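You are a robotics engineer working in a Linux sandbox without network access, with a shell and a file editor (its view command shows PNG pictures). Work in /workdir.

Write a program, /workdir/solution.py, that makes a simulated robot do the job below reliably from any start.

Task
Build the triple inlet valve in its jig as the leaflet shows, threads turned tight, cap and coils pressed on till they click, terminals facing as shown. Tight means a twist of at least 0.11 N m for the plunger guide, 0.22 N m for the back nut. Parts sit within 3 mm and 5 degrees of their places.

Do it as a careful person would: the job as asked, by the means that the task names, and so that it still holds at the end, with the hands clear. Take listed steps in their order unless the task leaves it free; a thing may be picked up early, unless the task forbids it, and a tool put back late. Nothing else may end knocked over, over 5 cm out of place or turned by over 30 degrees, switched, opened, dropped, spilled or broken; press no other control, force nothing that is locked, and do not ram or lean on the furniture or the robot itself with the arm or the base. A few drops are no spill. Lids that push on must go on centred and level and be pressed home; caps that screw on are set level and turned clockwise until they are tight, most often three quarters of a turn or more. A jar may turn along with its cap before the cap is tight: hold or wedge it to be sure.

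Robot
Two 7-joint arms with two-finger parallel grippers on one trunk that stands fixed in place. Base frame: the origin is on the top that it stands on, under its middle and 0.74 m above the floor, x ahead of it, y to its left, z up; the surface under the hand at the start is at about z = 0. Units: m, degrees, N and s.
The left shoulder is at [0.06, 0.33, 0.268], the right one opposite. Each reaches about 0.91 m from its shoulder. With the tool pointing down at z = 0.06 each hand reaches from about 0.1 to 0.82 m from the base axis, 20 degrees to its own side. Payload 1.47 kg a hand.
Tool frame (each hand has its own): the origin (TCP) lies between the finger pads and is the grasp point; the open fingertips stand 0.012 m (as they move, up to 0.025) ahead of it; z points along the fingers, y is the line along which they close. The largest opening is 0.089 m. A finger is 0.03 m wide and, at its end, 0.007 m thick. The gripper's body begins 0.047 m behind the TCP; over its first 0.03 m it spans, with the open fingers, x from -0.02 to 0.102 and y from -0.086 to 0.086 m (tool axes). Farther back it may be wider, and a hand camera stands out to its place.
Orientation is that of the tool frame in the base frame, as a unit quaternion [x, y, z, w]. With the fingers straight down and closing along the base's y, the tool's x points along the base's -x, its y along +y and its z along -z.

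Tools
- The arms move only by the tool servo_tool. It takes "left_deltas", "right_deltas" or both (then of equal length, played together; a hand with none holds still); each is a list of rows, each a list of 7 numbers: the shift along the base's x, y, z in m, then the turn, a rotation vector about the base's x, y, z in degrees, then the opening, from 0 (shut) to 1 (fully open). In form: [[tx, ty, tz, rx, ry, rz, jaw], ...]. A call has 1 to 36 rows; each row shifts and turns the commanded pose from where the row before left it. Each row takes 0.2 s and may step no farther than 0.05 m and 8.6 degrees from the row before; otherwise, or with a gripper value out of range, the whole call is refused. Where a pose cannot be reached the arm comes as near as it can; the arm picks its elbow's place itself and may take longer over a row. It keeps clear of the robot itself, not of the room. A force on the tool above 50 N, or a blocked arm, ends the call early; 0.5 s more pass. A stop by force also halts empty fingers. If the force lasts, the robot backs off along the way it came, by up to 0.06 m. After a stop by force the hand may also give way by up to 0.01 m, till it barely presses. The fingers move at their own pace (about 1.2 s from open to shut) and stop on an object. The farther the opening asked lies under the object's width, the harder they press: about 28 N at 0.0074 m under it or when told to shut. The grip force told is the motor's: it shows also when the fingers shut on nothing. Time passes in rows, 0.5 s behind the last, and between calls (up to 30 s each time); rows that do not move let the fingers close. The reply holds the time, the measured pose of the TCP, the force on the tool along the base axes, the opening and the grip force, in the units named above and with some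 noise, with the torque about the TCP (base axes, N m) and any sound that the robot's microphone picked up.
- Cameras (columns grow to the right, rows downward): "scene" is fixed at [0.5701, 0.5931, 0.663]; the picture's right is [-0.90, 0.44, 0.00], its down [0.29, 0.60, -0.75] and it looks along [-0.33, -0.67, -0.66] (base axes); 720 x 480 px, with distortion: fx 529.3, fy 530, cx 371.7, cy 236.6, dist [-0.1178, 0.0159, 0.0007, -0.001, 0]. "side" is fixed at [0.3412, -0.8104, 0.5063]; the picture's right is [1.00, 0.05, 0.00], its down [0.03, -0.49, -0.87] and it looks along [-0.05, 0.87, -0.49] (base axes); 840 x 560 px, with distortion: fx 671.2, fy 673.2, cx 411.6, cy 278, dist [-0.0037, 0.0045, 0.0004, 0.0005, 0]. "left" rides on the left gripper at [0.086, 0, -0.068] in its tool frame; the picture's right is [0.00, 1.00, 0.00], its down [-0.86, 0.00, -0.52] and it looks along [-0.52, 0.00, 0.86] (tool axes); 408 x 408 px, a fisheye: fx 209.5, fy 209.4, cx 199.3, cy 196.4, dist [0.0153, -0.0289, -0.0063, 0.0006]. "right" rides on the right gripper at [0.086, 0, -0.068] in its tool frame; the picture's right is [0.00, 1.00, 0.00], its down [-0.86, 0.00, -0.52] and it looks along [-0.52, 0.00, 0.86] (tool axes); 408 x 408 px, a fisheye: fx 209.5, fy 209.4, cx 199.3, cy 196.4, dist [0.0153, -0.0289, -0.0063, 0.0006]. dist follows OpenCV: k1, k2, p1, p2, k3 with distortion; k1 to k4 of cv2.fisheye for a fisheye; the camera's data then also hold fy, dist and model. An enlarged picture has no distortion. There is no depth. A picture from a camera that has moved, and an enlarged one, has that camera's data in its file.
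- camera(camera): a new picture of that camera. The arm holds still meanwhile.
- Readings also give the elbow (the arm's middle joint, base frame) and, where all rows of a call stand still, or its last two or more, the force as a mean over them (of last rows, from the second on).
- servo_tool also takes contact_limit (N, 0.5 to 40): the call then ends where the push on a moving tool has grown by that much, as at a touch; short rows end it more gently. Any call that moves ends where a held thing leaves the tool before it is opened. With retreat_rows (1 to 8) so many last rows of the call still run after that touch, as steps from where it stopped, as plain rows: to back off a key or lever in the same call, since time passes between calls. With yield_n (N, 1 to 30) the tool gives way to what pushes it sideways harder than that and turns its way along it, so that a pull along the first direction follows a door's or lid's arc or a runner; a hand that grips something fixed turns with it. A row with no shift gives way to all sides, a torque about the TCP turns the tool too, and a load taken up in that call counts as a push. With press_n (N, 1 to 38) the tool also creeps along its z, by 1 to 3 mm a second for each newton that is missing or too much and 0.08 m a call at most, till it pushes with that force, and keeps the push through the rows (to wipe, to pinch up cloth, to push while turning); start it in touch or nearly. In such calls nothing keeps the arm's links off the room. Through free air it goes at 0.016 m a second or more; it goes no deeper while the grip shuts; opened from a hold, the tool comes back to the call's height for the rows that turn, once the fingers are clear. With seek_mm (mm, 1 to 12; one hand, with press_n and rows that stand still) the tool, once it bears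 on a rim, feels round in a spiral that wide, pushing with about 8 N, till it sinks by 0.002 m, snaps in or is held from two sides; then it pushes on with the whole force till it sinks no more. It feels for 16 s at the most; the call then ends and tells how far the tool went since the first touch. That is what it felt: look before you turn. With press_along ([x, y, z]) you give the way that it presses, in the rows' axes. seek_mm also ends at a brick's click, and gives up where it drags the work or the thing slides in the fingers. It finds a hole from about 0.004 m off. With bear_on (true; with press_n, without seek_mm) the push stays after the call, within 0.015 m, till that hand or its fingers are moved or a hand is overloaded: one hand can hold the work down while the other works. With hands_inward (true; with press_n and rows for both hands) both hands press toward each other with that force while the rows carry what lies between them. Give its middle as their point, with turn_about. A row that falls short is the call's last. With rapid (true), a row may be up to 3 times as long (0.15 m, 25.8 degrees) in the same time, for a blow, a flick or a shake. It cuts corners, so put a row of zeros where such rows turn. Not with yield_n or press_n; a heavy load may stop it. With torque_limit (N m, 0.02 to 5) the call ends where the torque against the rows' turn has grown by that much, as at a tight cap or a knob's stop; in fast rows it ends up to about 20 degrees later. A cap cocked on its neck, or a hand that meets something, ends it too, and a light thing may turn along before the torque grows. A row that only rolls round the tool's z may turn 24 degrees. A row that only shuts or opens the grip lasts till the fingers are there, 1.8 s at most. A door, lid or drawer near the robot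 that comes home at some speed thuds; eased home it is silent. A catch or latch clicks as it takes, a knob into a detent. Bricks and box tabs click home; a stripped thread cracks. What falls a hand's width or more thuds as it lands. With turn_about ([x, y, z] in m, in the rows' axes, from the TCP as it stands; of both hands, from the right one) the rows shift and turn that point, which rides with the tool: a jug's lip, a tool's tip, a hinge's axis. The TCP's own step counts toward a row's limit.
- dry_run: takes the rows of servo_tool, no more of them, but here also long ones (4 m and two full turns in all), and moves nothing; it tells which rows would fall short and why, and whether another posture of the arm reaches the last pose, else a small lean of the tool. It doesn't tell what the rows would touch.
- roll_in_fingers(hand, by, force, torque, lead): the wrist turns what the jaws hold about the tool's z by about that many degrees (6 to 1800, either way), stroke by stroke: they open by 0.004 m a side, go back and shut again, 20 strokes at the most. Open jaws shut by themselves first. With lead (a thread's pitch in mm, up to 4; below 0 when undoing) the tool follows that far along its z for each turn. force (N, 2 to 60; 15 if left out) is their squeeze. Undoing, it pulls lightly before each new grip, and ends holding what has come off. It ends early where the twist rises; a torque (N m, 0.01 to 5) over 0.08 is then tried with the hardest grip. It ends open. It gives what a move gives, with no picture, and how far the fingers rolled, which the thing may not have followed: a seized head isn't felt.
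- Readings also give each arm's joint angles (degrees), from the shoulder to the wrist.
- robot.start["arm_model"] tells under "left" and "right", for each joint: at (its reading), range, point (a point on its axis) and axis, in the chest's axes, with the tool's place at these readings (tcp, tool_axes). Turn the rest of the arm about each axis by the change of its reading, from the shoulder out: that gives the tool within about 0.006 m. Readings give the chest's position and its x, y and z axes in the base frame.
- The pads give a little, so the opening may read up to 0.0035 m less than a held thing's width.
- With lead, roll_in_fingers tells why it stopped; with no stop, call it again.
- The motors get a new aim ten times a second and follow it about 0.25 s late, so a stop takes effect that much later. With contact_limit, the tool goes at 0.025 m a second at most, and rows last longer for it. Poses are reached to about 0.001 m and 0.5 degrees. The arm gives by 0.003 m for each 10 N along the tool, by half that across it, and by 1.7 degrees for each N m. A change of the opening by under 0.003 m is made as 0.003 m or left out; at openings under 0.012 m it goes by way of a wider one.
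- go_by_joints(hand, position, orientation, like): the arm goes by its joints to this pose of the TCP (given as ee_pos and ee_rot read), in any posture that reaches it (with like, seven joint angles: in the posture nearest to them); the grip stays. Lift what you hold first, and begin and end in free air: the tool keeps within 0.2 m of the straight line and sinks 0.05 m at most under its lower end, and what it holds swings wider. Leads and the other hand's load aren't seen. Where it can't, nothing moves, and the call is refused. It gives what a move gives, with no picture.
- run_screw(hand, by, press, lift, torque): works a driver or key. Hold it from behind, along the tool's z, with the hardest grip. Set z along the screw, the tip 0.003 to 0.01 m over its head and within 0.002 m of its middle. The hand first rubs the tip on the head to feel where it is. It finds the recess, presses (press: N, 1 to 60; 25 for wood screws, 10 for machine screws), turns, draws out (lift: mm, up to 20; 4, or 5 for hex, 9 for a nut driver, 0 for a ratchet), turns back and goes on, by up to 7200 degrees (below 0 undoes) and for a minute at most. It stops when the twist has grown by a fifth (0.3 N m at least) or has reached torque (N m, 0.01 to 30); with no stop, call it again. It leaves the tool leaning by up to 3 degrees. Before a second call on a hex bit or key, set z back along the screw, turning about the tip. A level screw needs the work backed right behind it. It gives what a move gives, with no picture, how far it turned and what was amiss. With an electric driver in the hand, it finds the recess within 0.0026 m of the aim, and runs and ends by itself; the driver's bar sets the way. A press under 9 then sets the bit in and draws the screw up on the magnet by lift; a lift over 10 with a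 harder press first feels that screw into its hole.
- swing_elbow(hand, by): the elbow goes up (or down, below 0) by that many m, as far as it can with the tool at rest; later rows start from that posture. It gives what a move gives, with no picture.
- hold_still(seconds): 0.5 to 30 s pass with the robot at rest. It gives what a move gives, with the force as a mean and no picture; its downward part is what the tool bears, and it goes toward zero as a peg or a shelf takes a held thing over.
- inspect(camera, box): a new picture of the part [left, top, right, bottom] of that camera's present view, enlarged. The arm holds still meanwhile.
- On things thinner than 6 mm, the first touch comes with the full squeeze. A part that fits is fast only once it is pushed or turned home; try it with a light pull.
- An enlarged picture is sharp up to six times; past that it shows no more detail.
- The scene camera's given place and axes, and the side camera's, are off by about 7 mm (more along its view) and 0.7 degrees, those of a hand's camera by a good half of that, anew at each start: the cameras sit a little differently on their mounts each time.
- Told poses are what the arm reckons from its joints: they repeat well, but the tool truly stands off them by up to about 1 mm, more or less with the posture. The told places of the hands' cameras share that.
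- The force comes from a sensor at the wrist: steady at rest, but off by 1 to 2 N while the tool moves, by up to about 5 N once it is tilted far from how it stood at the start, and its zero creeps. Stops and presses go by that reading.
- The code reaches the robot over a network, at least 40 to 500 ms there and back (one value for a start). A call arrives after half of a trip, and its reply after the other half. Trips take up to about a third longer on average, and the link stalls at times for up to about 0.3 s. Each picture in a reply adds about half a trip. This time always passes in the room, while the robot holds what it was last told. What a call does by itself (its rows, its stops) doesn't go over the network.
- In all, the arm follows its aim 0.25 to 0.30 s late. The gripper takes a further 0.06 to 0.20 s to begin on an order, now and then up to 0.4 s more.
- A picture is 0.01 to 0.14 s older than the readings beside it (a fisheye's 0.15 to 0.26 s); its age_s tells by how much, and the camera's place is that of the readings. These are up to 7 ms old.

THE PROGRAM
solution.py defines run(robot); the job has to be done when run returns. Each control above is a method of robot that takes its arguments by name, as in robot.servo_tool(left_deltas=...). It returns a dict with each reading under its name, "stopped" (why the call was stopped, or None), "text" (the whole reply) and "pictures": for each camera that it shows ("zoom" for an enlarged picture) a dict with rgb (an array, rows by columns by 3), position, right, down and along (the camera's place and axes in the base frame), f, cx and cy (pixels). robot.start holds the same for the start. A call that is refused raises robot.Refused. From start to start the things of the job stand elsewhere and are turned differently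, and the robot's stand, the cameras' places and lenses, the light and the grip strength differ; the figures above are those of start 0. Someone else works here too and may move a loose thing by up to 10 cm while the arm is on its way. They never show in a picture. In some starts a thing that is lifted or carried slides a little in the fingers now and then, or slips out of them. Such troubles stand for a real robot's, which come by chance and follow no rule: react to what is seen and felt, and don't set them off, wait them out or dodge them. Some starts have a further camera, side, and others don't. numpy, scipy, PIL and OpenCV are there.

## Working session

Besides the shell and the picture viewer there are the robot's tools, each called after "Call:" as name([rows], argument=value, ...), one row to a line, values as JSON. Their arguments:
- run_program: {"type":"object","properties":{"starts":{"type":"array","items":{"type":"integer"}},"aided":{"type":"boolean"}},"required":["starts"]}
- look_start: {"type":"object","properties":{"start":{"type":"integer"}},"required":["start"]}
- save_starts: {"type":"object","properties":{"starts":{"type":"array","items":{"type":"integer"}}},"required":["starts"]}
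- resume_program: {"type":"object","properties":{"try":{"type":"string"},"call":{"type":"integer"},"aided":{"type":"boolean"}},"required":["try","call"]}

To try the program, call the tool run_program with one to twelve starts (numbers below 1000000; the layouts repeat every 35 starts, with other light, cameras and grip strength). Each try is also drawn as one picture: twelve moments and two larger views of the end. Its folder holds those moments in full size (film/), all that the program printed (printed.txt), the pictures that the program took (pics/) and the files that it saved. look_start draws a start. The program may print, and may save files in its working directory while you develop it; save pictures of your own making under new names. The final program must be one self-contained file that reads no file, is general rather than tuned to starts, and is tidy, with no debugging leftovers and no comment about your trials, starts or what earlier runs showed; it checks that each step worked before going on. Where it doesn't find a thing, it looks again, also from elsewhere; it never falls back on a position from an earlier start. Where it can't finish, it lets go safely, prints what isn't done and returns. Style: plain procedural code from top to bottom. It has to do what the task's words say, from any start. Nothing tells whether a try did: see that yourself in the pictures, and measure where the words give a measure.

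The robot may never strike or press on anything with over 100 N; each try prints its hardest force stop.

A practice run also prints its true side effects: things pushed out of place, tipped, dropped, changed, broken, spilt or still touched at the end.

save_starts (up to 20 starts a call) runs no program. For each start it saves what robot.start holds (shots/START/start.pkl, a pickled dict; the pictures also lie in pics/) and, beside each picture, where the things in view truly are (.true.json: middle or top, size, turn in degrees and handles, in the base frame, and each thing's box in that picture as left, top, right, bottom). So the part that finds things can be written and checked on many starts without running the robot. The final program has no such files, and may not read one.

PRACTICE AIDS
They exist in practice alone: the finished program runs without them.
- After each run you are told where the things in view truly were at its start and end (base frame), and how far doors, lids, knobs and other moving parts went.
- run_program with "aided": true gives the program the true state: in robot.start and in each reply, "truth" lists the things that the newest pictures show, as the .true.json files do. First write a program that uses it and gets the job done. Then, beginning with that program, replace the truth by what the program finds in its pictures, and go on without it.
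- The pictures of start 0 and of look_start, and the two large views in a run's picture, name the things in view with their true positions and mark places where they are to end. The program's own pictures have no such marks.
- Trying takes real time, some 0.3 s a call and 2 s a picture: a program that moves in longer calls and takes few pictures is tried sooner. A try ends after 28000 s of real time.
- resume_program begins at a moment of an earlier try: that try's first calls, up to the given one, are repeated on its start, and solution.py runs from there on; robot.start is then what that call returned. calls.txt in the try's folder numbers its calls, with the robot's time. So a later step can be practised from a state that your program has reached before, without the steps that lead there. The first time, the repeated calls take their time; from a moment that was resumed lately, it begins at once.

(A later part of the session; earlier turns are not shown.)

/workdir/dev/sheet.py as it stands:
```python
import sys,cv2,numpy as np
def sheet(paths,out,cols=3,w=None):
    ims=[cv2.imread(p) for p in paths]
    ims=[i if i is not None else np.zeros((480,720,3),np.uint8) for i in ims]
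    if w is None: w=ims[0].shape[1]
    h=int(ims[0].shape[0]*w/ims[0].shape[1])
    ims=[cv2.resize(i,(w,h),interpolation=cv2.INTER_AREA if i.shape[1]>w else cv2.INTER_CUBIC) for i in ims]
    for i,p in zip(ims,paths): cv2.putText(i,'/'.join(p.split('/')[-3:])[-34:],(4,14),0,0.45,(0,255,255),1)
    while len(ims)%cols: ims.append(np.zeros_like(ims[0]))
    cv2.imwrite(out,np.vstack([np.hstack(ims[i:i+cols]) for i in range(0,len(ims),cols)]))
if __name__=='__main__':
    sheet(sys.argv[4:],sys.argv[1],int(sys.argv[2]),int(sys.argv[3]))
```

```bash
cd /workdir; ls runs runs/006*; cat runs/006*/printed.txt | cut -c1-900; cd runs/006*/pics; ls | grep png | tr '\n' ' '; python3 ../../../dev/sheet.py ../../../dev/a.png 3 660 $(ls *zoom.png | head -12)
```

```text
runs:
003_start2
004_start0
005_start0
006_start0

runs/006_start0:
calls.txt
film
film.png
log.json
pics
printed.txt
solution.py
a 6.3 [0.3213, -0.448, 0.2339] [-0.026, 0.967, -0.253, 0.008] [-0.3, 0.0, 0.4] 0.0887 0.1 [50.8, -58.6, -37.8, 152.6, -57.0, 96.7, -148.4] None
b 8.1 [0.3213, -0.4478, 0.2339] [-0.026, 0.967, -0.254, 0.008] [0.0, -0.1, 0.0] 0.0887 0.1 [50.8, -58.6, -37.8, 152.7, -57.0, 96.7, -148.3] None
a 12.4 [0.3215, -0.4481, 0.2338] [0.665, 0.704, -0.171, 0.181] [-0.2, 0.0, 0.2] 0.0887 0.0 [34.1, -50.5, -28.4, 154.0, -49.8, 84.5, -66.5] None
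b 14.1 [0.3215, -0.4482, 0.2339] [0.664, 0.705, -0.171, 0.18] [0.0, 0.1, 0.0] 0.0887 0.0 [34.2, -50.5, -28.4, 154.0, -49.8, 84.6, -66.7] None
a 16.7 [0.3216, -0.448, 0.2336] [0.666, 0.701, -0.174, 0.187] [0.0, 0.1, 0.2] 0.0445 0.0 [34.0, -50.3, -27.9, 154.3, -50.2, 84.5, -65.6] None
b 18.5 [0.3216, -0.448, 0.2336] [0.666, 0.701, -0.174, 0.187] [-0.1, -0.2, 0.1] 0.0445 0.1 [34.0, -50.3, -27.9, 154.3, -50.2, 84.5, -65.6] None
a 20.5 [0.3205, -0.4475, 0.2338] [0.665, 0.702, -0.176, 0.183] [-0.1, -0.1, 0.1] 0.0264 0.1 [34.1, -50.1, -28.0, 154.1, -49.8, 84.8, -65.9] None
b 22.3 [0.3206, -0.4475, 0.2339] [0.665, 0.702, -0.176, 0.183] [-0.1, 0.0, 0.4] 0.0264 0.1 [34.1, -50.1, -28.0, 154.1, -49.8, 84.7, -65.9] None
a 24.9 [0.3216, -0.4478, 0.2336] [0.662, 0.705, -0.174, 0.184] [0.0, 0.2, 0.1] 0.0104 0.1 [34.1, -50.2, -28.1, 154.2, -50.0, 84.6, -66.4] None
b 26.6 [0.3216, -0.4478, 0.2336] [0.663, 0.705, -0.175, 0.184] [0.1, -0.2, 0.0] 0.0104 0.0 [34.1, -50.2, -28.1, 154.2, -50.0, 84.6, -66.4] None
a 29.2 [0.3218, -0.4476, 0.2337] [0.665, 0.703, -0.173, 0.183] [-0.1, 0.1, 0.1] 0.0 20.6 [34.1, -50.0, -28.1, 154.0, -49.8, 84.5, -66.1] None
b 30.9 [0.3218, -0.4476, 0.2337] [0.665, 0.703, -0.173, 0.183] [0.0, -0.1, 0.2] 0.0 21.3 [34.1, -50.0, -28.1, 154.0, -49.8, 84.5, -66.1] None
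c 37.2 [0.3597, -0.4207, 0.0496] [0.0, 1.0, -0.003, -0.003] [0.0, -0.1, 0.4] 0.0883 0.0 [63.8, -75.4, -85.0, 153.2, -78.9, 79.6, -143.3] None
hold 38.5 [0.3596, -0.4203, 0.0497] [-0.001, 1.0, -0.003, -0.001] [-0.3, -0.3, 0.1] 0.0883 0.0 [63.7, -75.5, -84.9, 153.4, -79.1, 79.5, -143.3] None
hold 39.7 [0.3596, -0.4203, 0.0497] [-0.001, 1.0, -0.003, -0.001] [-0.2, -0.2, 0.1] 0.0883 0.1 [63.7, -75.5, -84.9, 153.4, -79.1, 79.5, -143.3] None
hold 40.9 [0.3596, -0.4203, 0.0497] [-0.001, 1.0, -0.003, -0.001] [0.1, -0.2, 0.3] 0.0883 0.0 [63.7, -75.5, -84.9, 153.4, -79.1, 79.5, -143.3] None
again 41.9 [0.3596, -0.4204, 0.0497] [-0.001, 1.0, 0.002, 0.001] [0.1, 0.0, 0.3] 0.0883 0.0 [63.3, -75.8, -85.0, 153.4, -79.1, 79.3, -143.7] None
again 43.1 [0.3604, -0.4202, 0.0505] [0.003, 1.0, -0.001, 0.0] [-0.1, -0.4, 0.1] 0.0883 0.1 [63.7, -75.5, -84.9, 153.3, -78.9, 79.4, -143.1] None
again 44.1 [0.3597, -0.4191, 0.0494] [-0.003, 1.0, -0.001, 0.0] [-0.2, 0.1, 0.0] 0.0883 0.1 [63.6, -75.5, -85.1, 153.5, -79.2, 79.2, -143.6] None
j 46.6 [0.3603, -0.4205, 0.0353] [0.002, 1.0, 0.0, 0.0] [-0.2, 0.0, 0.0] 0.0883 0.0 [64.2, -76.3, -88.1, 153.5, -82.1, 78.6, -142.7] None
touch 52.3 [0.3603, -0.4207, 0.0126] [0.002, 1.0, -0.001, 0.0] [-0.1, 0.4, 1.1] 0.0887 0.5 [65.5, -76.1, -93.0, 153.2, -86.4, 76.3, -141.9] stopped in row 25 (right hand): the force on the tool changed by as much as was asked; the commanded pose now lies on the row's line, as far along as the tool got
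hold 53.5 [0.3603, -0.4207, 0.0126] [0.002, 1.0, -0.001, 0.0] [-0.2, 0.4, 0.9] 0.0883 0.0 [65.5, -76.1, -93.0, 153.2, -86.4, 76.3, -141.9] None
j 56.6 [0.36, -0.4197, 0.0351] [0.002, 1.0, -0.001, 0.0] [0.0, -0.1, -0.2] 0.0623 0.0 [64.2, -75.3, -88.1, 153.6, -81.8, 77.7, -142.6] None
touch 60.6 [0.3601, -0.4197, 0.0206] [0.002, 1.0, -0.001, 0.0] [-0.3, 0.1, 0.4] 0.0629 0.1 [65.0, -75.2, -91.3, 153.5, -84.5, 76.2, -142.1] stopped in row 16 (right hand): the force on the tool changed by as much as was asked; the commanded pose now lies on the row's line, as far along as the tool got
hold 61.9 [0.3602, -0.4197, 0.0206] [0.002, 1.0, -0.001, 0.0] [0.0, 0.0, 0.1] 0.0629 0.0 [65.0, -75.2, -91.3, 153.5, -84.5, 76.2, -142.1] None
j 65.0 [0.3599, -0.4199, 0.0348] [-0.003, 1.0, 0.003, 0.0] [0.1, -0.2, -0.1] 0.0395 0.1 [64.1, -74.9, -88.3, 153.5, -81.4, 77.1, -143.5] None
touch 68.3 [0.3599, -0.4201, 0.0243] [-0.003, 1.0, 0.002, 0.0] [-0.3, 0.3, 0.6] 0.0395 0.1 [64.7, -74.7, -90.6, 153.4, -83.3, 76.0, -143.1] stopped in row 13 (right hand): the force on the tool changed by as much as was asked; the commanded pose now lies on the row's line, as far along as the tool got
hold 69.5 [0.3601, -0.4203, 0.0243] [-0.003, 1.0, 0.003, 0.0] [-0.3, 0.0, 0.4] 0.0395 0.1 [64.7, -74.7, -90.6, 153.3, -83.3, 76.0, -143.2] None
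j 72.6 [0.3593, -0.4197, 0.0347] [0.0, 1.0, 0.0, 0.0] [-0.1, -0.3, -0.1] 0.0268 0.0 [64.0, -74.3, -88.3, 153.7, -81.3, 76.7, -143.1] None
touch 75.8 [0.3598, -0.4198, 0.0251] [0.0, 1.0, 0.0, 0.0] [-0.2, -0.1, 0.3] 0.0264 0.1 [64.7, -74.1, -90.4, 153.6, -83.1, 75.7, -142.7] stopped in row 12 (right hand): the force on the tool changed by as much as was asked; the commanded pose now lies on the row's line, as far along as the tool got
hold 77.0 [0.3598, -0.4198, 0.0251] [0.0, 1.0, 0.0, 0.0] [-0.3, -0.2, 0.8] 0.0268 0.1 [64.7, -74.2, -90.4, 153.6, -83.1, 75.7, -142.7] None
j 80.1 [0.3595, -0.4198, 0.0349] [0.0, 1.0, 0.0, 0.0] [-0.1, -0.2, 0.2] 0.0137 0.0 [64.1, -73.9, -88.3, 153.6, -81.2, 76.3, -143.2] None
touch 83.2 [0.3599, -0.4198, 0.0253] [0.0, 1.0, 0.0, 0.0] [-0.1, 0.2, 0.6] 0.0137 0.1 [64.7, -73.7, -90.4, 153.5, -82.9, 75.3, -142.7] stopped in row 12 (right hand): the force on the tool changed by as much as was asked; the commanded pose now lies on the row's line, as far along as the tool got
hold 84.4 [0.3599, -0.4197, 0.0253] [0.0, 1.0, 0.0, 0.0] [-0.2, 0.0, 0.6] 0.0137 0.0 [64.7, -73.8, -90.4, 153.5, -82.9, 75.3, -142.7] None
j 87.5 [0.36, -0.4199, 0.035] [0.0, 1.0, 0.0, 0.0] [-0.3, -0.1, 0.2] 0.0 22.4 [64.1, -73.5, -88.3, 153.6, -81.0, 76.0, -143.2] None
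touch 90.8 [0.36, -0.4203, 0.0244] [0.0, 1.0, 0.0, 0.0] [-0.1, -0.2, 0.5] 0.0 23.0 [64.7, -73.3, -90.6, 153.5, -83.0, 74.8, -142.8] stopped in row 13 (right hand): the force on the tool changed by as much as was asked; the commanded pose now lies on the row's line, as far along as the tool got
hold 92.0 [0.3599, -0.4203, 0.0244] [0.0, 1.0, 0.0, 0.0] [-0.2, -0.2, 0.2] 0.0 22.8 [64.7, -73.3, -90.6, 153.5, -82.9, 74.8, -142.8] None
time: 90.8
left_ee_pos: [0.2993, 0.5001, 0.2999]
left_ee_rot: [-0.086, 0.996, -0.002, 0.0]
left_contact_force: [0.2, -0.2, 0.0]
left_torque: [0.03, 0.02, -0.01]
left_gripper_width: 0.0887
left_gripper_force: 0.0
left_joint angles: [35.2, -60.6, -43.0, 134.1, -36.5, 96.6, -164.4]
left_elbow: [-0.112, 0.496, 0.4448]
right_ee_pos: [0.36, -0.4203, 0.0244]
right_ee_rot: [0.0, 1.0, 0.0, 0.0]
right_contact_force: [-0.1, -0.2, 0.5]
right_torque: [0.02, -0.05, 0.02]
right_gripper_width: 0.0
right_gripper_force: 23.0
right_joint angles: [64.7, -73.3, -90.6, 153.5, -83.0, 74.8, -142.8]
right_elbow: [-0.012, -0.6059, 0.352]
right joints allow a turn about the tool's z of: [360.0, -30.0]
chest position: [-0.0001, -0.0, 0.2679]
chest axes: [[1.0, 0.0, 0.0], [0.0, 1.0, 0.0], [0.0, 0.0, 1.0]]
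stopped in row 13 (right hand): the force on the tool changed by as much as was asked; the commanded pose now lies on the row's line, as far along as the tool got
[0.2, 0, 0.03] 0.18226361274719238 {'stopped': None, 'text': 'every row is in reach', 'every row is in reach': '', 'pictures': {}}
[0.0, 0, 0.2] 0.42450904846191406 {'stopped': None, 'text': "right hand would fall short: row 2, 3 (row 2: the arm would meet the robot's body; short by 0.071 m and 0.0 degrees; no clear posture reaches the last pose from here; it does with the tool turned by [-8.0, 29.0, 0.0] degrees about the base axes)", 'right hand would fall short': "row 2, 3 (row 2: the arm would meet the robot's body; short by 0.071 m and 0.0 degrees; no clear posture reaches the last pose from here; it does with the tool turned by [-8.0, 29.0, 0.0] degrees about the base axes)", 'pictures': {}}
[0.08, 0, 0.03] 0.19221735000610352 {'stopped': None, 'text': 'every row is in reach', 'every row is in reach': '', 'pictures': {}}
[0.06, -0.2, 0.03] 0.43048524856567383 {'stopped': None, 'text': "right hand would fall short: row 2, 3 (row 2: the arm would meet the robot's body; short by 0.026 m and 0.0 degrees; no clear posture reaches the last pose from here; it does with the tool turned by [-13.0, 8.0, 0.0] degrees about the base axes)", 'right hand would fall short': "row 2, 3 (row 2: the arm would meet the robot's body; short by 0.026 m and 0.0 degrees; no clear posture reaches the last pose from here; it does with the tool turned by [-13.0, 8.0, 0.0] degrees about the base axes)", 'pictures': {}}
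[0.037, 0.216, 0.03] 0.602123498916626 {'stopped': None, 'text': 'right hand would fall short: row 2, 3 (row 2: the arm would meet the other arm; short by 0.084 m and 0.0 degrees; no clear posture reaches the last pose from here)', 'right hand would fall short': 'row 2, 3 (row 2: the arm would meet the other arm; short by 0.084 m and 0.0 degrees; no clear posture reaches the last pose from here)', 'pictures': {}}
[0.107, 0.234, 0.03] 0.5485897064208984 {'stopped': None, 'text': 'right hand would fall short: row 2, 3 (row 2: the arm would meet the other arm; short by 0.075 m and 0.0 degrees; no clear posture reaches the last pose from here)', 'right hand would fall short': 'row 2, 3 (row 2: the arm would meet the other arm; short by 0.075 m and 0.0 degrees; no clear posture reaches the last pose from here)', 'pictures': {}}
[0.9, 0, 0.03] 0.5153388977050781 {'stopped': None, 'text': 'right hand would fall short: row 2, 3 (row 2: the arm is stretched; short by 0.208 m and 0.0 degrees; no clear posture reaches the last pose from here)', 'right hand would fall short': 'row 2, 3 (row 2: the arm is stretched; short by 0.208 m and 0.0 degrees; no clear posture reaches the last pose from here)', 'pictures': {}}
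000_left.png 000_right.png 000_scene.png 000_side.png 005_zoom.png 006_zoom.png 007_right.png 011_zoom.png 012_zoom.png 013_right.png 017_zoom.png 018_zoom.png 019_right.png 022_zoom.png 023_zoom.png 024_right.png 028_zoom.png 029_zoom.png 030_right.png 034_zoom.png 035_zoom.png 036_right.png 
```

View /workdir/dev/a.png

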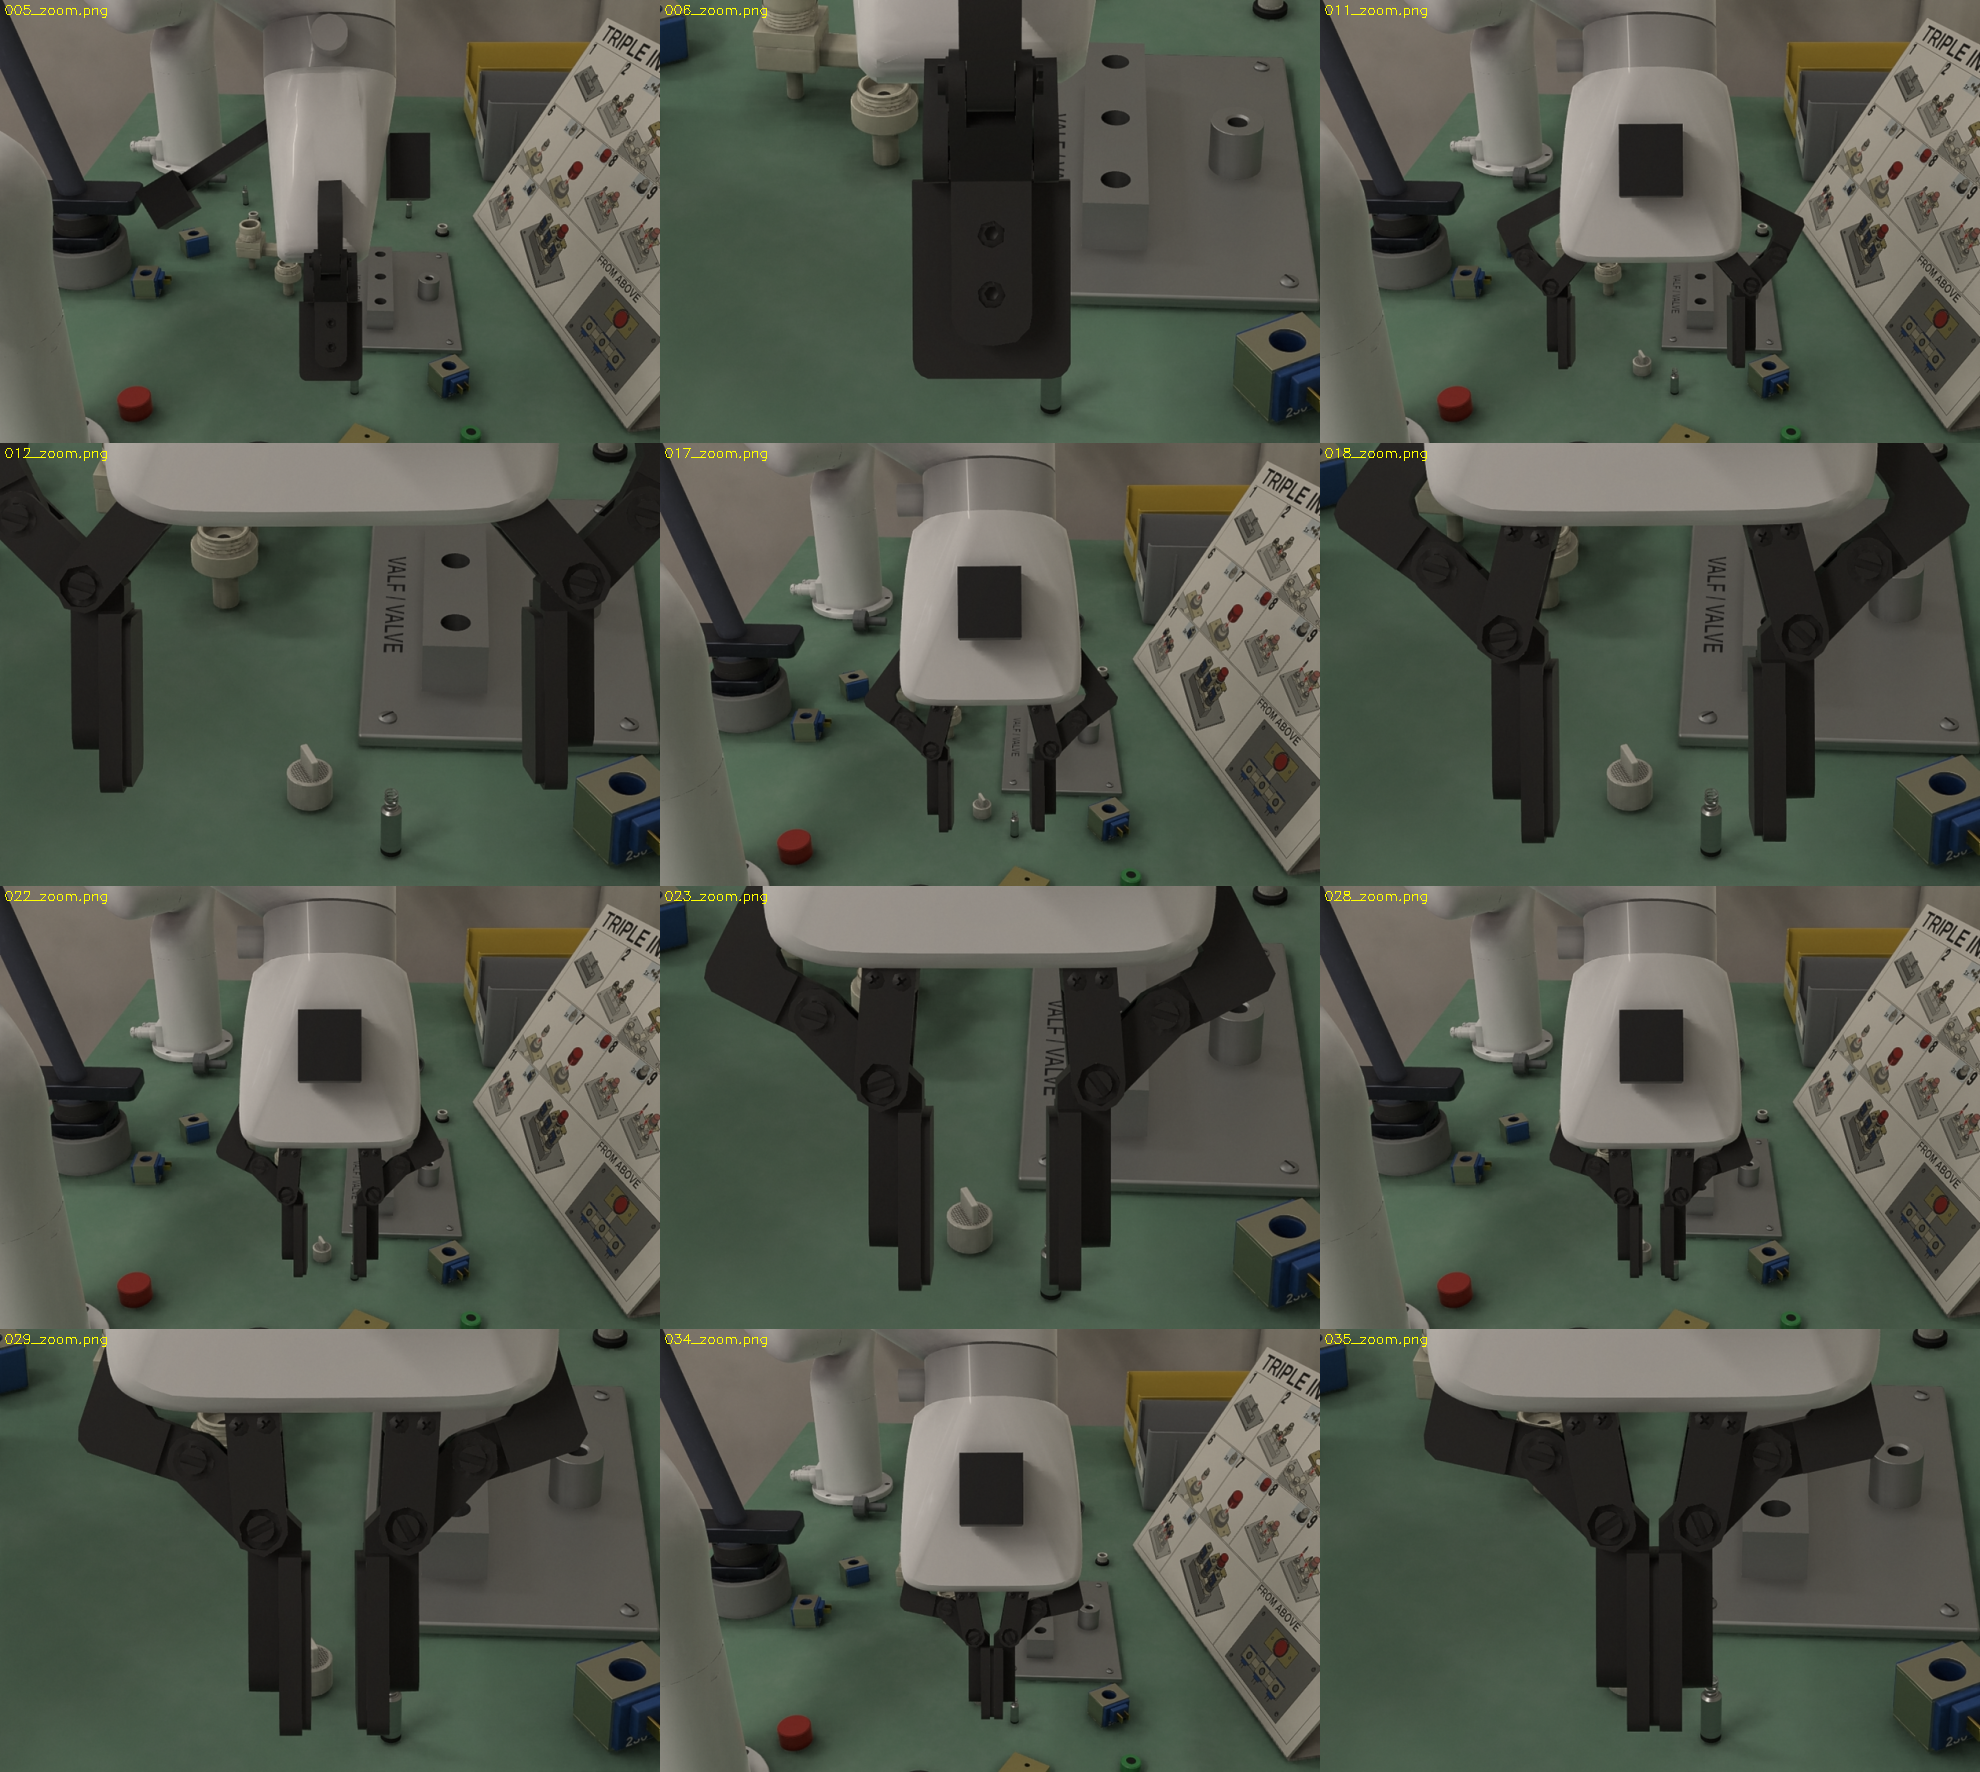

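```bash
cd /workdir; cat > dev/base.py <<'E'
import numpy as np, cv2, json, time, pickle
from scipy.spatial.transform import Rotation as Rot
CAM_AT=np.array([0.086,0,-0.068])
class S: pass
def upd(r):
    if 'left_ee_pos' in r: S.r=r
    return r
def pose(h):
    return np.array(S.r[h+'_ee_pos'],float), Rot.from_quat(S.r[h+'_ee_rot']).as_matrix()
def down(psi,tilt=0,roll=0):
    return (Rot.from_euler('z',psi,degrees=True)*Rot.from_euler('x',180,degrees=True)*Rot.from_euler('y',tilt,degrees=True)*Rot.from_euler('x',roll,degrees=True)).as_matrix()
def move(h,p,R,jaw,step=0.03,astep=8,**kw):
    p0,R0=S.cmd[h]
    d=np.array(p)-p0; w=Rot.from_matrix(R@R0.T).as_rotvec(degrees=True)
    n=int(max(1,np.ceil(np.linalg.norm(d)/step),np.ceil(np.linalg.norm(w)/astep)))
    rows=[[float(v) for v in (*(d/n),*(w/n),jaw)] for i in range(n)]+[[0,0,0,0,0,0,jaw]]
    S.cmd[h]=(np.array(p,float),R)
    for i in range(0,len(rows),36):
        r=upd(S.robot.servo_tool(**{h+'_deltas':rows[i:i+36]},**kw))
        if r['stopped'] or np.linalg.norm(pose(h)[0]-p)>0.004 and i+36>=len(rows): print('stopped',r['stopped'],r['text']); S.cmd[h]=pose(h); break
    return r
def err(h):
    p,R=pose(h); p0,R0=S.cmd[h]
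    return np.round((p-p0)*1000,1),np.round(Rot.from_matrix(R@R0.T).as_rotvec(degrees=True),2)
def fish_px(c,P):
    d=np.array(P)-np.array(c['position'])
    x,y,z=d@np.array(c['right']),d@np.array(c['down']),d@np.array(c['along'])
    r=np.hypot(x,y); th=np.arctan2(r,z); k=c['dist']
    td=th*(1+k[0]*th**2+k[1]*th**4+k[2]*th**6+k[3]*th**8)
    return c['cx']+c['f']*td*x/r, c['cy']+c['fy']*td*y/r, np.linalg.norm(d)
def cam_now(h):
    c0=S.start['pictures'][h]; p0=np.array(S.start[h+'_ee_pos']); R0=Rot.from_quat(S.start[h+'_ee_rot']).as_matrix()
    p,R=pose(h); c=dict(c0); T=R@R0.T
    c['position']=p+T@(np.array(c0['position'])-p0)
    for k in ('right','down','along'): c[k]=T@np.array(c0[k])
    return c
def zoom(h,P,half,tag=''):
    u,v,d=fish_px(cam_now(h),P); w=max(half/d*209.5,20)
    r=upd(S.robot.inspect(camera=h,box=[float(max(u-w,0)),float(max(v-w,0)),float(min(u+w,407)),float(min(v+w,407))]))
    z=dict(r['pictures']['zoom']); z.update(tag=tag,hand=h,tcp=pose(h),width=S.r[h+'_gripper_width'],joints=S.r[h+'_joint angles'])
    S.log.append(z)
    return z
def view(h,P,psi,tilt,dist,jaw=1,roll=0):
    R=down(psi,tilt,roll); a=R@np.array([-0.517,0,0.856])
    return move(h,np.array(P)-a*dist-R@CAM_AT,R,jaw)
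def init(robot):
    S.robot=robot; S.start=robot.start; S.r=robot.start; S.cmd={h:pose(h) for h in ('left','right')}; S.log=[]
def save():
    pickle.dump(S.log,open('log.pkl','wb'))
E
cat > dev/e3.py <<'E'
def run(robot):
    init(robot); t0=time.time()
    move('right',[0.25,-0.55,0.3],down(150),1)
    h='left'; J=np.array([0.385,-0.03,0.02])
    P=np.array([0.38,0.0,0.15]); R=down(-120)
    move(h,P,R,1); print('arrive',*err(h))
    for i in range(3):
        move(h,P,R,1); print('zero',*err(h))
    for i in range(8):
        move(h,P+[0.0002*(i+1),0,0],R,1); print('x+0.2',*err(h))
    for i in range(8):
        move(h,P+[0.0016-0.0002*(i+1),0,0],R,1); print('x-0.2',*err(h))
    for d in ([0.02,0,0],[-0.02,0,0],[0,0.02,0],[0,-0.02,0],[0,0,0.02],[0,0,-0.02],[0,0,0.02],[0,0,0.02]):
        move(h,P+d,R,1); e=err(h); move(h,P,R,1); print('from',d,*e,*err(h))
    for psi,tilt,dist,roll in [(-170,0,0.2,0),(-130,0,0.2,0),(-90,0,0.2,0),(-90,-25,0.2,0),(-90,15,0.22,0),(-45,0,0.2,0),(0,-15,0.2,0),(45,0,0.2,0),(90,0,0.2,0),(90,-25,0.2,0),(0,-25,0.22,0),(-90,0,0.25,20),(-150,-25,0.2,0)]:
        view(h,J,psi,tilt,dist,roll=roll); print('jig',psi,tilt,*err(h),S.r[h+'_joint angles'])
        zoom(h,J,0.1,'jig'); zoom(h,J+[-0.01,0,0.01],0.06,'jig')
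    B=np.array([0.227,0.007,0.04])
    for psi,tilt,dist in [(-90,-25,0.17),(-90,20,0.22),(-30,20,0.22),(0,0,0.18),(0,25,0.22),(60,20,0.22),(90,0,0.18)]:
        view(h,B,psi,tilt,dist); print('body',psi,tilt,*err(h),S.r[h+'_joint angles'])
        zoom(h,B,0.075,'body'); zoom(h,B+[-0.025,0.002,0.0],0.04,'inlet'); zoom(h,B+[0.028,0,-0.01],0.025,'cup')
    move(h,[0.3,0.1,0.25],down(0),1)
    move(h,[0.3,0.2,0.25],down(-90),1)
    for name,P,half in [('dia',[0.337,0.123,0.007],0.016),('plunger',[0.395,0.151,0.015],0.02),('guide',[0.397,0.26,0.015],0.035),('bar',[0.28,0.17,0.01],0.07)]:
        for psi,tilt,dist in ((-90,-25,0.13),(-90,20,0.2),(-30,20,0.2),(30,0,0.15)):
            view(h,P,psi,tilt,dist); zoom(h,P,half,name)
        move(h,S.cmd[h][0]+[0,0,0.05],down(-60),1)
    for psi,tilt,dist in ((0,10,0.3),(40,10,0.3),(-40,10,0.3)):
        view(h,[0,0,0.08],psi,tilt,dist); zoom(h,[0,0,0.08],0.12,'pole')
    view(h,[0.06,0.33,0.04],-20,10,0.35); zoom(h,[0.06,0.33,0.04],0.12,'base')
    move(h,[0.3,0.5,0.3],down(-100),1)
    h='right'
    for name,P,half in [('coil',[0.424,-0.207,0.013],0.032),('lim',[0.436,-0.276,0.006],0.016),('bracket',[0.329,-0.311,0.005],0.05),('filter',[0.297,-0.185,0.012],0.02),('nut',[0.245,-0.31,0.005],0.03),('cap',[0.123,-0.233,0.009],0.04)]:
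        for psi,tilt,dist in ((90,-25,0.13),(90,20,0.2),(30,20,0.2),(-30,0,0.15)) if name!='cap' else ((0,0,0.2),(40,10,0.22),(-30,10,0.25)):
            view(h,P,psi,tilt,dist); zoom(h,P,half,name)
        move(h,S.cmd[h][0]+[0,0,0.05],down(60),1)
    save()
E
cat dev/base.py dev/e3.py > solution.py
```

```text
(no output)
```

Call:
run_program(starts=[0], aided=true)

```text
start 0: the program ran to its end; ended at 267 s after 203 calls; force stops 0; side effects: none; picture: runs/007_start0/film.png
truly, at the start (base frame, m): triple valve body middle [0.227, 0.007, 0.031], turned 85.0 degrees; valve diaphragm middle [0.184, 0.13, 0.007], turned 35.0 degrees; valve plunger middle [0.166, 0.18, 0.015], turned 13.0 degrees; valve diaphragm middle [0.337, 0.123, 0.007], turned 153.0 degrees; valve plunger middle [0.395, 0.151, 0.015], turned 31.0 degrees; valve diaphragm middle [0.437, 0.106, 0.007], turned 100.0 degrees; valve plunger middle [0.33, -0.216, 0.015], turned -111.0 degrees; valve bracket middle [0.329, -0.311, 0.005], turned 62.0 degrees; flow limiter middle [0.436, -0.276, 0.006], turned -42.0 degrees; basket filter middle [0.297, -0.185, 0.012], turned -65.0 degrees; plunger guide middle [0.273, 0.284, 0.015], turned -157.0 degrees; valve coil middle [0.424, -0.207, 0.013], turned 31.0 degrees; plunger guide middle [0.107, 0.234, 0.015], turned -2.0 degrees; valve coil middle [0.117, 0.053, 0.013], turned -148.0 degrees; plunger guide middle [0.397, 0.26, 0.015], turned 114.0 degrees; valve coil middle [0.092, -0.048, 0.013], turned 93.0 degrees
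truly, at the end (base frame, m): triple valve body middle [0.227, 0.007, 0.031], turned 85.0 degrees; valve diaphragm middle [0.184, 0.13, 0.007], turned 35.0 degrees; valve plunger middle [0.166, 0.18, 0.015], turned 13.0 degrees; valve diaphragm middle [0.337, 0.123, 0.007], turned 153.0 degrees; valve plunger middle [0.395, 0.151, 0.015], turned 31.0 degrees; valve diaphragm middle [0.437, 0.106, 0.007], turned 100.0 degrees; valve plunger middle [0.33, -0.216, 0.015], turned -111.0 degrees; valve bracket middle [0.329, -0.311, 0.005], turned 62.0 degrees; flow limiter middle [0.436, -0.276, 0.006], turned -42.0 degrees; basket filter middle [0.297, -0.185, 0.012], turned -65.0 degrees; plunger guide middle [0.273, 0.284, 0.015], turned -157.0 degrees; valve coil middle [0.424, -0.207, 0.013], turned 31.0 degrees; plunger guide middle [0.107, 0.234, 0.015], turned -2.0 degrees; valve coil middle [0.117, 0.053, 0.013], turned -148.0 degrees; plunger guide middle [0.397, 0.26, 0.015], turned 114.0 degrees; valve coil middle [0.092, -0.048, 0.013], turned 93.0 degrees
-0.2616, 0.1271]
right_ee_rot: [0.987, 0.163, 0.001, 0.0]
right_contact_force: [-0.1, -0.3, 0.2]
right_torque: [0.05, 0.0, 0.0]
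right_gripper_width: 0.0887
right_gripper_force: 0.1
right_joint angles: [66.0, -100.8, -37.2, 181.1, -37.2, 99.9, 47.9]
right_elbow: [-0.0309, -0.6131, 0.254]
right hand out of reach, approached as far as the arm can: row 1 (row 1: the arm would meet the robot's body; short by 0.018 m and 8.0 degrees)
right joints allow a turn about the tool's z of: [40.0, -60.0]
chest position: [-0.0001, -0.0, 0.2679]
chest axes: [[1.0, 0.0, 0.0], [0.0, 1.0, 0.0], [0.0, 0.0, 1.0]]
stopped None time: 265.1
left_ee_pos: [0.0843, 0.2214, 0.2833]
left_ee_rot: [0.972, -0.219, 0.083, 0.02]
left_contact_force: [-0.1, -0.1, 0.0]
left_torque: [0.0, 0.0, 0.0]
left_gripper_width: 0.0887
left_gripper_force: 0.1
left_joint angles: [49.4, -92.1, 14.1, 157.5, 10.7, 105.2, 28.2]
left_elbow: [-0.1411, 0.5451, 0.3079]
right_ee_pos: [0.1715, -0.2616, 0.1271]
right_ee_rot: [0.987, 0.163, 0.001, 0.0]
right_contact_force: [-0.1, -0.3, 0.3]
right_torque: [0.06, 0.0, 0.0]
right_gripper_width: 0.0887
right_gripper_force: 0.1
right_joint angles: [65.9, -100.8, -37.2, 181.1, -37.2, 99.9, 47.9]
right_elbow: [-0.0309, -0.6131, 0.254]
right hand out of reach, approached as far as the arm can: row 1 (row 1: the arm would meet the robot's body; short by 0.007 m and 7.0 degrees)
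right joints allow a turn about the tool's z of: [40.0, -60.0]
chest position: [-0.0001, -0.0, 0.2679]
chest axes: [[1.0, 0.0, 0.0], [0.0, 1.0, 0.0], [0.0, 0.0, 1.0]]
stopped None time: 266.5
left_ee_pos: [0.0842, 0.2214, 0.2833]
left_ee_rot: [0.972, -0.219, 0.083, 0.02]
left_contact_force: [-0.1, -0.1, 0.0]
left_torque: [0.01, 0.01, 0.0]
left_gripper_width: 0.0887
left_gripper_force: 0.0
left_joint angles: [49.4, -92.1, 14.1, 157.5, 10.7, 105.2, 28.2]
left_elbow: [-0.1408, 0.5459, 0.3079]
right_ee_pos: [0.1718, -0.2615, 0.1285]
right_ee_rot: [0.986, 0.168, 0.001, 0.0]
right_contact_force: [-0.3, -0.1, 0.3]
right_torque: [0.02, -0.04, 0.0]
right_gripper_width: 0.0887
right_gripper_force: 0.1
right_joint angles: [66.3, -100.8, -37.1, 180.9, -37.1, 100.0, 47.5]
right_elbow: [-0.0298, -0.613, 0.2538]
right hand out of reach, approached as far as the arm can: row 1 (row 1: the arm would meet the robot's body; short by 0.007 m and 6.0 degrees)
right joints allow a turn about the tool's z of: [40.0, -20.0]
chest position: [-0.0001, -0.0, 0.2679]
chest axes: [[1.0, 0.0, 0.0], [0.0, 1.0, 0.0], [0.0, 0.0, 1.0]]
```

```bash
cd /workdir; ls runs runs/007*; cat runs/007*/printed.txt | cut -c1-300 | grep -v "^right_\|^left_\|^chest"
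```

```text
runs:
003_start2
004_start0
005_start0
006_start0
007_start0

runs/007_start0:
calls.txt
film
film.png
log.pkl
pics
printed.txt
solution.py
arrive [-0.1  0.1 -0.2] [0.04 0.16 0.1 ]
zero [0.  0.4 0. ] [0.04 0.16 0.1 ]
zero [0.  0.4 0. ] [0.04 0.16 0.1 ]
zero [0.  0.4 0. ] [0.04 0.16 0.1 ]
x+0.2 [ 0.7  0.  -0.4] [0.04 0.16 0.1 ]
x+0.2 [ 0.5 -0.1 -0.4] [0.04 0.16 0.1 ]
x+0.2 [ 0.3 -0.1 -0.4] [0.04 0.16 0.1 ]
x+0.2 [ 0.1 -0.1 -0.4] [0.04 0.16 0.1 ]
x+0.2 [-0.1 -0.1 -0.4] [0.04 0.16 0.1 ]
x+0.2 [-0.3 -0.1 -0.4] [0.04 0.16 0.1 ]
x+0.2 [ 0.8  0.5 -0.2] [0.04 0.16 0.1 ]
x+0.2 [ 0.5  0.5 -0.2] [0.04 0.16 0.1 ]
x-0.2 [ 0.7  0.5 -0.2] [0.04 0.16 0.1 ]
x-0.2 [ 0.9  0.5 -0.2] [0.04 0.16 0.1 ]
x-0.2 [-0.4  0.  -0.3] [0.04 0.16 0.1 ]
x-0.2 [-0.1  0.  -0.3] [0.04 0.16 0.1 ]
x-0.2 [ 0.1  0.  -0.3] [0.04 0.16 0.1 ]
x-0.2 [ 0.3  0.  -0.3] [0.04 0.16 0.1 ]
x-0.2 [ 0.5  0.  -0.3] [0.04 0.16 0.1 ]
x-0.2 [ 0.7  0.  -0.3] [0.04 0.16 0.1 ]
from [0.02, 0, 0] [ 0.5  0.4 -0.2] [0.04 0.16 0.1 ] [-0.1  0.5  0.1] [0.1  0.06 0.1 ]
from [-0.02, 0, 0] [ 0.   0.7 -0.1] [0.1  0.06 0.1 ] [ 0.3  0.4 -0.5] [0.04 0.16 0.1 ]
from [0, 0.02, 0] [-0.2  0.6  0. ] [0.1  0.06 0.1 ] [ 0.5 -0.1 -0.3] [0.04 0.16 0.1 ]
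from [0, -0.02, 0] [ 0.2  0.  -0.3] [0.04 0.16 0.1 ] [ 0.4  0.5 -0.3] [0.1  0.06 0.1 ]
from [0, 0, 0.02] [ 0.5  0.5 -0.2] [0.1  0.06 0.1 ] [ 0.3  0.3 -0.2] [0.04 0.16 0.1 ]
from [0, 0, -0.02] [-0.3  0.2 -0.5] [0.04 0.16 0.1 ] [-0.1  0.4  0.3] [0.1  0.06 0.1 ]
from [0, 0, 0.02] [ 0.1  0.8 -0.3] [0.1  0.06 0.1 ] [-0.3  0.  -0.6] [0.04 0.16 0.1 ]
from [0, 0, 0.02] [ 0.  -0.   0.2] [0.1  0.06 0.1 ] [ 0.1  0.3 -0.7] [0.04 0.16 0.1 ]
jig -170 0 [0.3 0.2 0. ] [ 0.02 -0.23 -0.02] [36.9, 9.2, 13.1, 124.5, -3.1, 46.5, -118.0]
jig -130 0 [ 0.8  0.1 -0.2] [0.1  0.05 0.05] [40.1, 11.4, 10.2, 121.5, -2.9, 47.5, -78.0]
jig -90 0 [ 0.8  0.6 -0.4] [ 0.   -0.    0.16] [46.6, 12.9, 2.7, 119.3, -0.8, 47.9, -40.0]
jig -90 -25 [ 0.9  0.6 -0.3] [ 0.16 -0.   -0.  ] [56.6, 36.0, 1.6, 86.1, -14.1, 79.9, -26.7]
jig -90 15 [ 0.4  0.6 -1. ] [-0.19 -0.06  0.17] [38.8, 2.7, 5.6, 132.4, 18.2, 35.5, -59.4]
jig -45 0 [ 0.9 -0.3 -0.7] [-0.13 -0.32  0.08] [45.5, 13.6, 2.4, 118.5, -0.9, 47.7, 3.5]
jig 0 -15 [ 1.1  0.6 -0.2] [0.26 0.06 0.2 ] [44.4, 24.6, -4.8, 102.2, 12.6, 65.7, 33.6]
jig 45 0 [ 1.1  0.2 -0.1] [0.11 0.04 0.13] [56.4, 10.9, -10.9, 122.2, 2.7, 47.3, 88.9]
jig 90 0 [ 0.8  0.2 -0.8] [-0.    0.    0.16] [59.9, 8.8, -13.8, 125.1, 2.9, 46.4, 134.4]
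jig 90 -25 [ 1.1  0.8 -1.5] [-0.08 -0.08  0.02] [52.0, 0.4, -13.7, 143.6, 46.3, 27.5, 88.3]
jig 0 -25 [ 0.5  0.9 -1.3] [ 0.14 -0.04  0.09] [43.9, 36.5, -11.0, 84.1, 20.2, 82.0, 27.1]
jig -90 0 [-0.6  1.2 -1.5] [-0.12 -0.11  0.23] [61.9, 3.0, -0.6, 129.5, -27.4, 40.8, -8.6]
jig -150 -25 [ 0.1  0.8 -1. ] [-0.21  0.32  0.  ] [63.9, 12.9, 0.1, 124.1, -33.0, 49.8, -62.8]
body -90 -25 [-0.   1.7 -0.7] [0.07 0.03 0.25] [67.7, 13.2, 1.9, 120.0, -9.3, 70.8, -15.1]
body -90 20 [-0.5  1.  -2.2] [-0.12  0.08 -0.01] [67.9, -30.2, -11.4, 162.5, 10.0, 30.6, -40.7]
body -30 20 [ 0.8  1.6 -1.4] [ 0.06 -0.03  0.25] [41.6, -32.5, 30.0, 161.3, 5.4, 32.0, 35.8]
body 0 0 [ 0.   2.  -1.6] [0.23 0.   0.11] [30.6, -12.4, 31.1, 146.9, 9.0, 44.3, 54.8]
body 0 25 [ 0.   1.9 -1.7] [-0.14 -0.07  0.09] [31.4, -30.9, 47.5, 154.6, -3.0, 40.8, 78.1]
body 60 20 [ 0.6  1.4 -1. ] [ 0.09 -0.18  0.19] [1.1, -10.7, 69.7, 131.9, -6.0, 65.0, 132.6]
body 90 0 [ 1.3  2.1 -1.7] [0.   0.16 0.  ] [8.2, -20.6, 53.8, 147.9, 23.1, 47.0, 134.0]
stopped None time: 188.9
left hand out of reach, approached as far as the arm can: row 9 (row 9: the arm would meet the robot's body; short by 0.01 m and 1.0 degrees)
left joints allow a turn about the tool's z of: [100.0, 0.0]
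stopped None time: 190.2
left hand out of reach, approached as far as the arm can: row 1 (row 1: the arm would meet the robot's body; short by 0.029 m and 6.0 degrees)
left joints allow a turn about the tool's z of: [100.0, 0.0]
stopped None time: 257.2
right hand out of reach, approached as far as the arm can: row 5 (row 5: joint 2, 4 at its end (1 is at the shoulder); short by 0.005 m and 8.0 degrees)
right joints allow a turn about the tool's z of: [210.0, -80.0]
stopped None time: 258.6
right hand out of reach, approached as far as the arm can: row 1 (row 1: joint 2, 4 at its end (1 is at the shoulder); short by 0.004 m and 4.0 degrees)
right joints allow a turn about the tool's z of: [200.0, -90.0]
stopped None time: 262.5
right hand out of reach, approached as far as the arm can: row 6 (row 6: the arm would meet the robot's body; short by 0.009 m and 4.0 degrees)
right joints allow a turn about the tool's z of: [40.0, -60.0]
stopped None time: 263.8
right hand out of reach, approached as far as the arm can: row 1 (row 1: the arm would meet the robot's body; short by 0.018 m and 8.0 degrees)
right joints allow a turn about the tool's z of: [40.0, -60.0]
stopped None time: 265.1
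right hand out of reach, approached as far as the arm can: row 1 (row 1: the arm would meet the robot's body; short by 0.007 m and 7.0 degrees)
right joints allow a turn about the tool's z of: [40.0, -60.0]
stopped None time: 266.5
right hand out of reach, approached as far as the arm can: row 1 (row 1: the arm would meet the robot's body; short by 0.007 m and 6.0 degrees)
right joints allow a turn about the tool's z of: [40.0, -20.0]
```

```bash
cd /workdir; cat > dev/e4.py <<'E'
def run(robot):
    init(robot); t0=time.time()
    move('right',[0.25,-0.55,0.3],down(150),1)
    h='left'
    P=np.array([0.38,0.0,0.15]); R=down(-120)
    def rows(rs,tag,**kw):
        upd(robot.servo_tool(left_deltas=[[*[float(x)/1000 for x in r],0,0,0,1] for r in rs],**kw))
        S.cmd[h]=(S.cmd[h][0]+np.sum(rs,0)/1000,R)
        print(tag,'cmd',np.round((S.cmd[h][0]-P)*1000,1),'is',np.round((pose(h)[0]-P)*1000,1),'err',err(h)[0],S.r['left_ee_rot'],S.r['left_joint angles'])
    move(h,P,R,1); print('arrive',*err(h))
    for i in range(14): rows([[0.2,0,0]],'x')
    for i in range(10): rows([[0,0.3,0]],'y')
    for i in range(8): rows([[0,0,-0.3]],'z')
    for i in range(6): rows([[0,0,3],[0,0,0],[0,0,-3],[0,0,0]],'bounce')
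    for i in range(10): rows([[0,0,3],[0.2,0,0],[0,0,-3],[0,0,0]],'bounce x')
    for i in range(6): rows([[0,0,-1]]*3,'down')
    for i in range(5): rows([[0,0,-1]]*3,'down cl',contact_limit=3)
    for i in range(5): rows([[0.2,0,0]]*1,'x cl',contact_limit=3)
    for i in range(6):
        rows([[0,20,10]]*5,'far'); rows([[0,-20,-10]]*5,'back')
    for i in range(4):
        Q=S.cmd[h][0]
        move(h,Q,down(-30),1); print('rot',*err(h)); move(h,Q,R,1); print('rot',*err(h))
    for i in range(3):
        upd(robot.go_by_joints(hand=h,position=[float(v) for v in P+[0.0003*i,0,0]],orientation=[float(v) for v in Rot.from_matrix(R).as_quat()],like=S.r['left_joint angles'])); print('gbj',S.r['time'],np.round((pose(h)[0]-P)*1000,1),S.r['left_joint angles'])
E
cat dev/base.py dev/e4.py > solution.py
```

```text
(no output)
```

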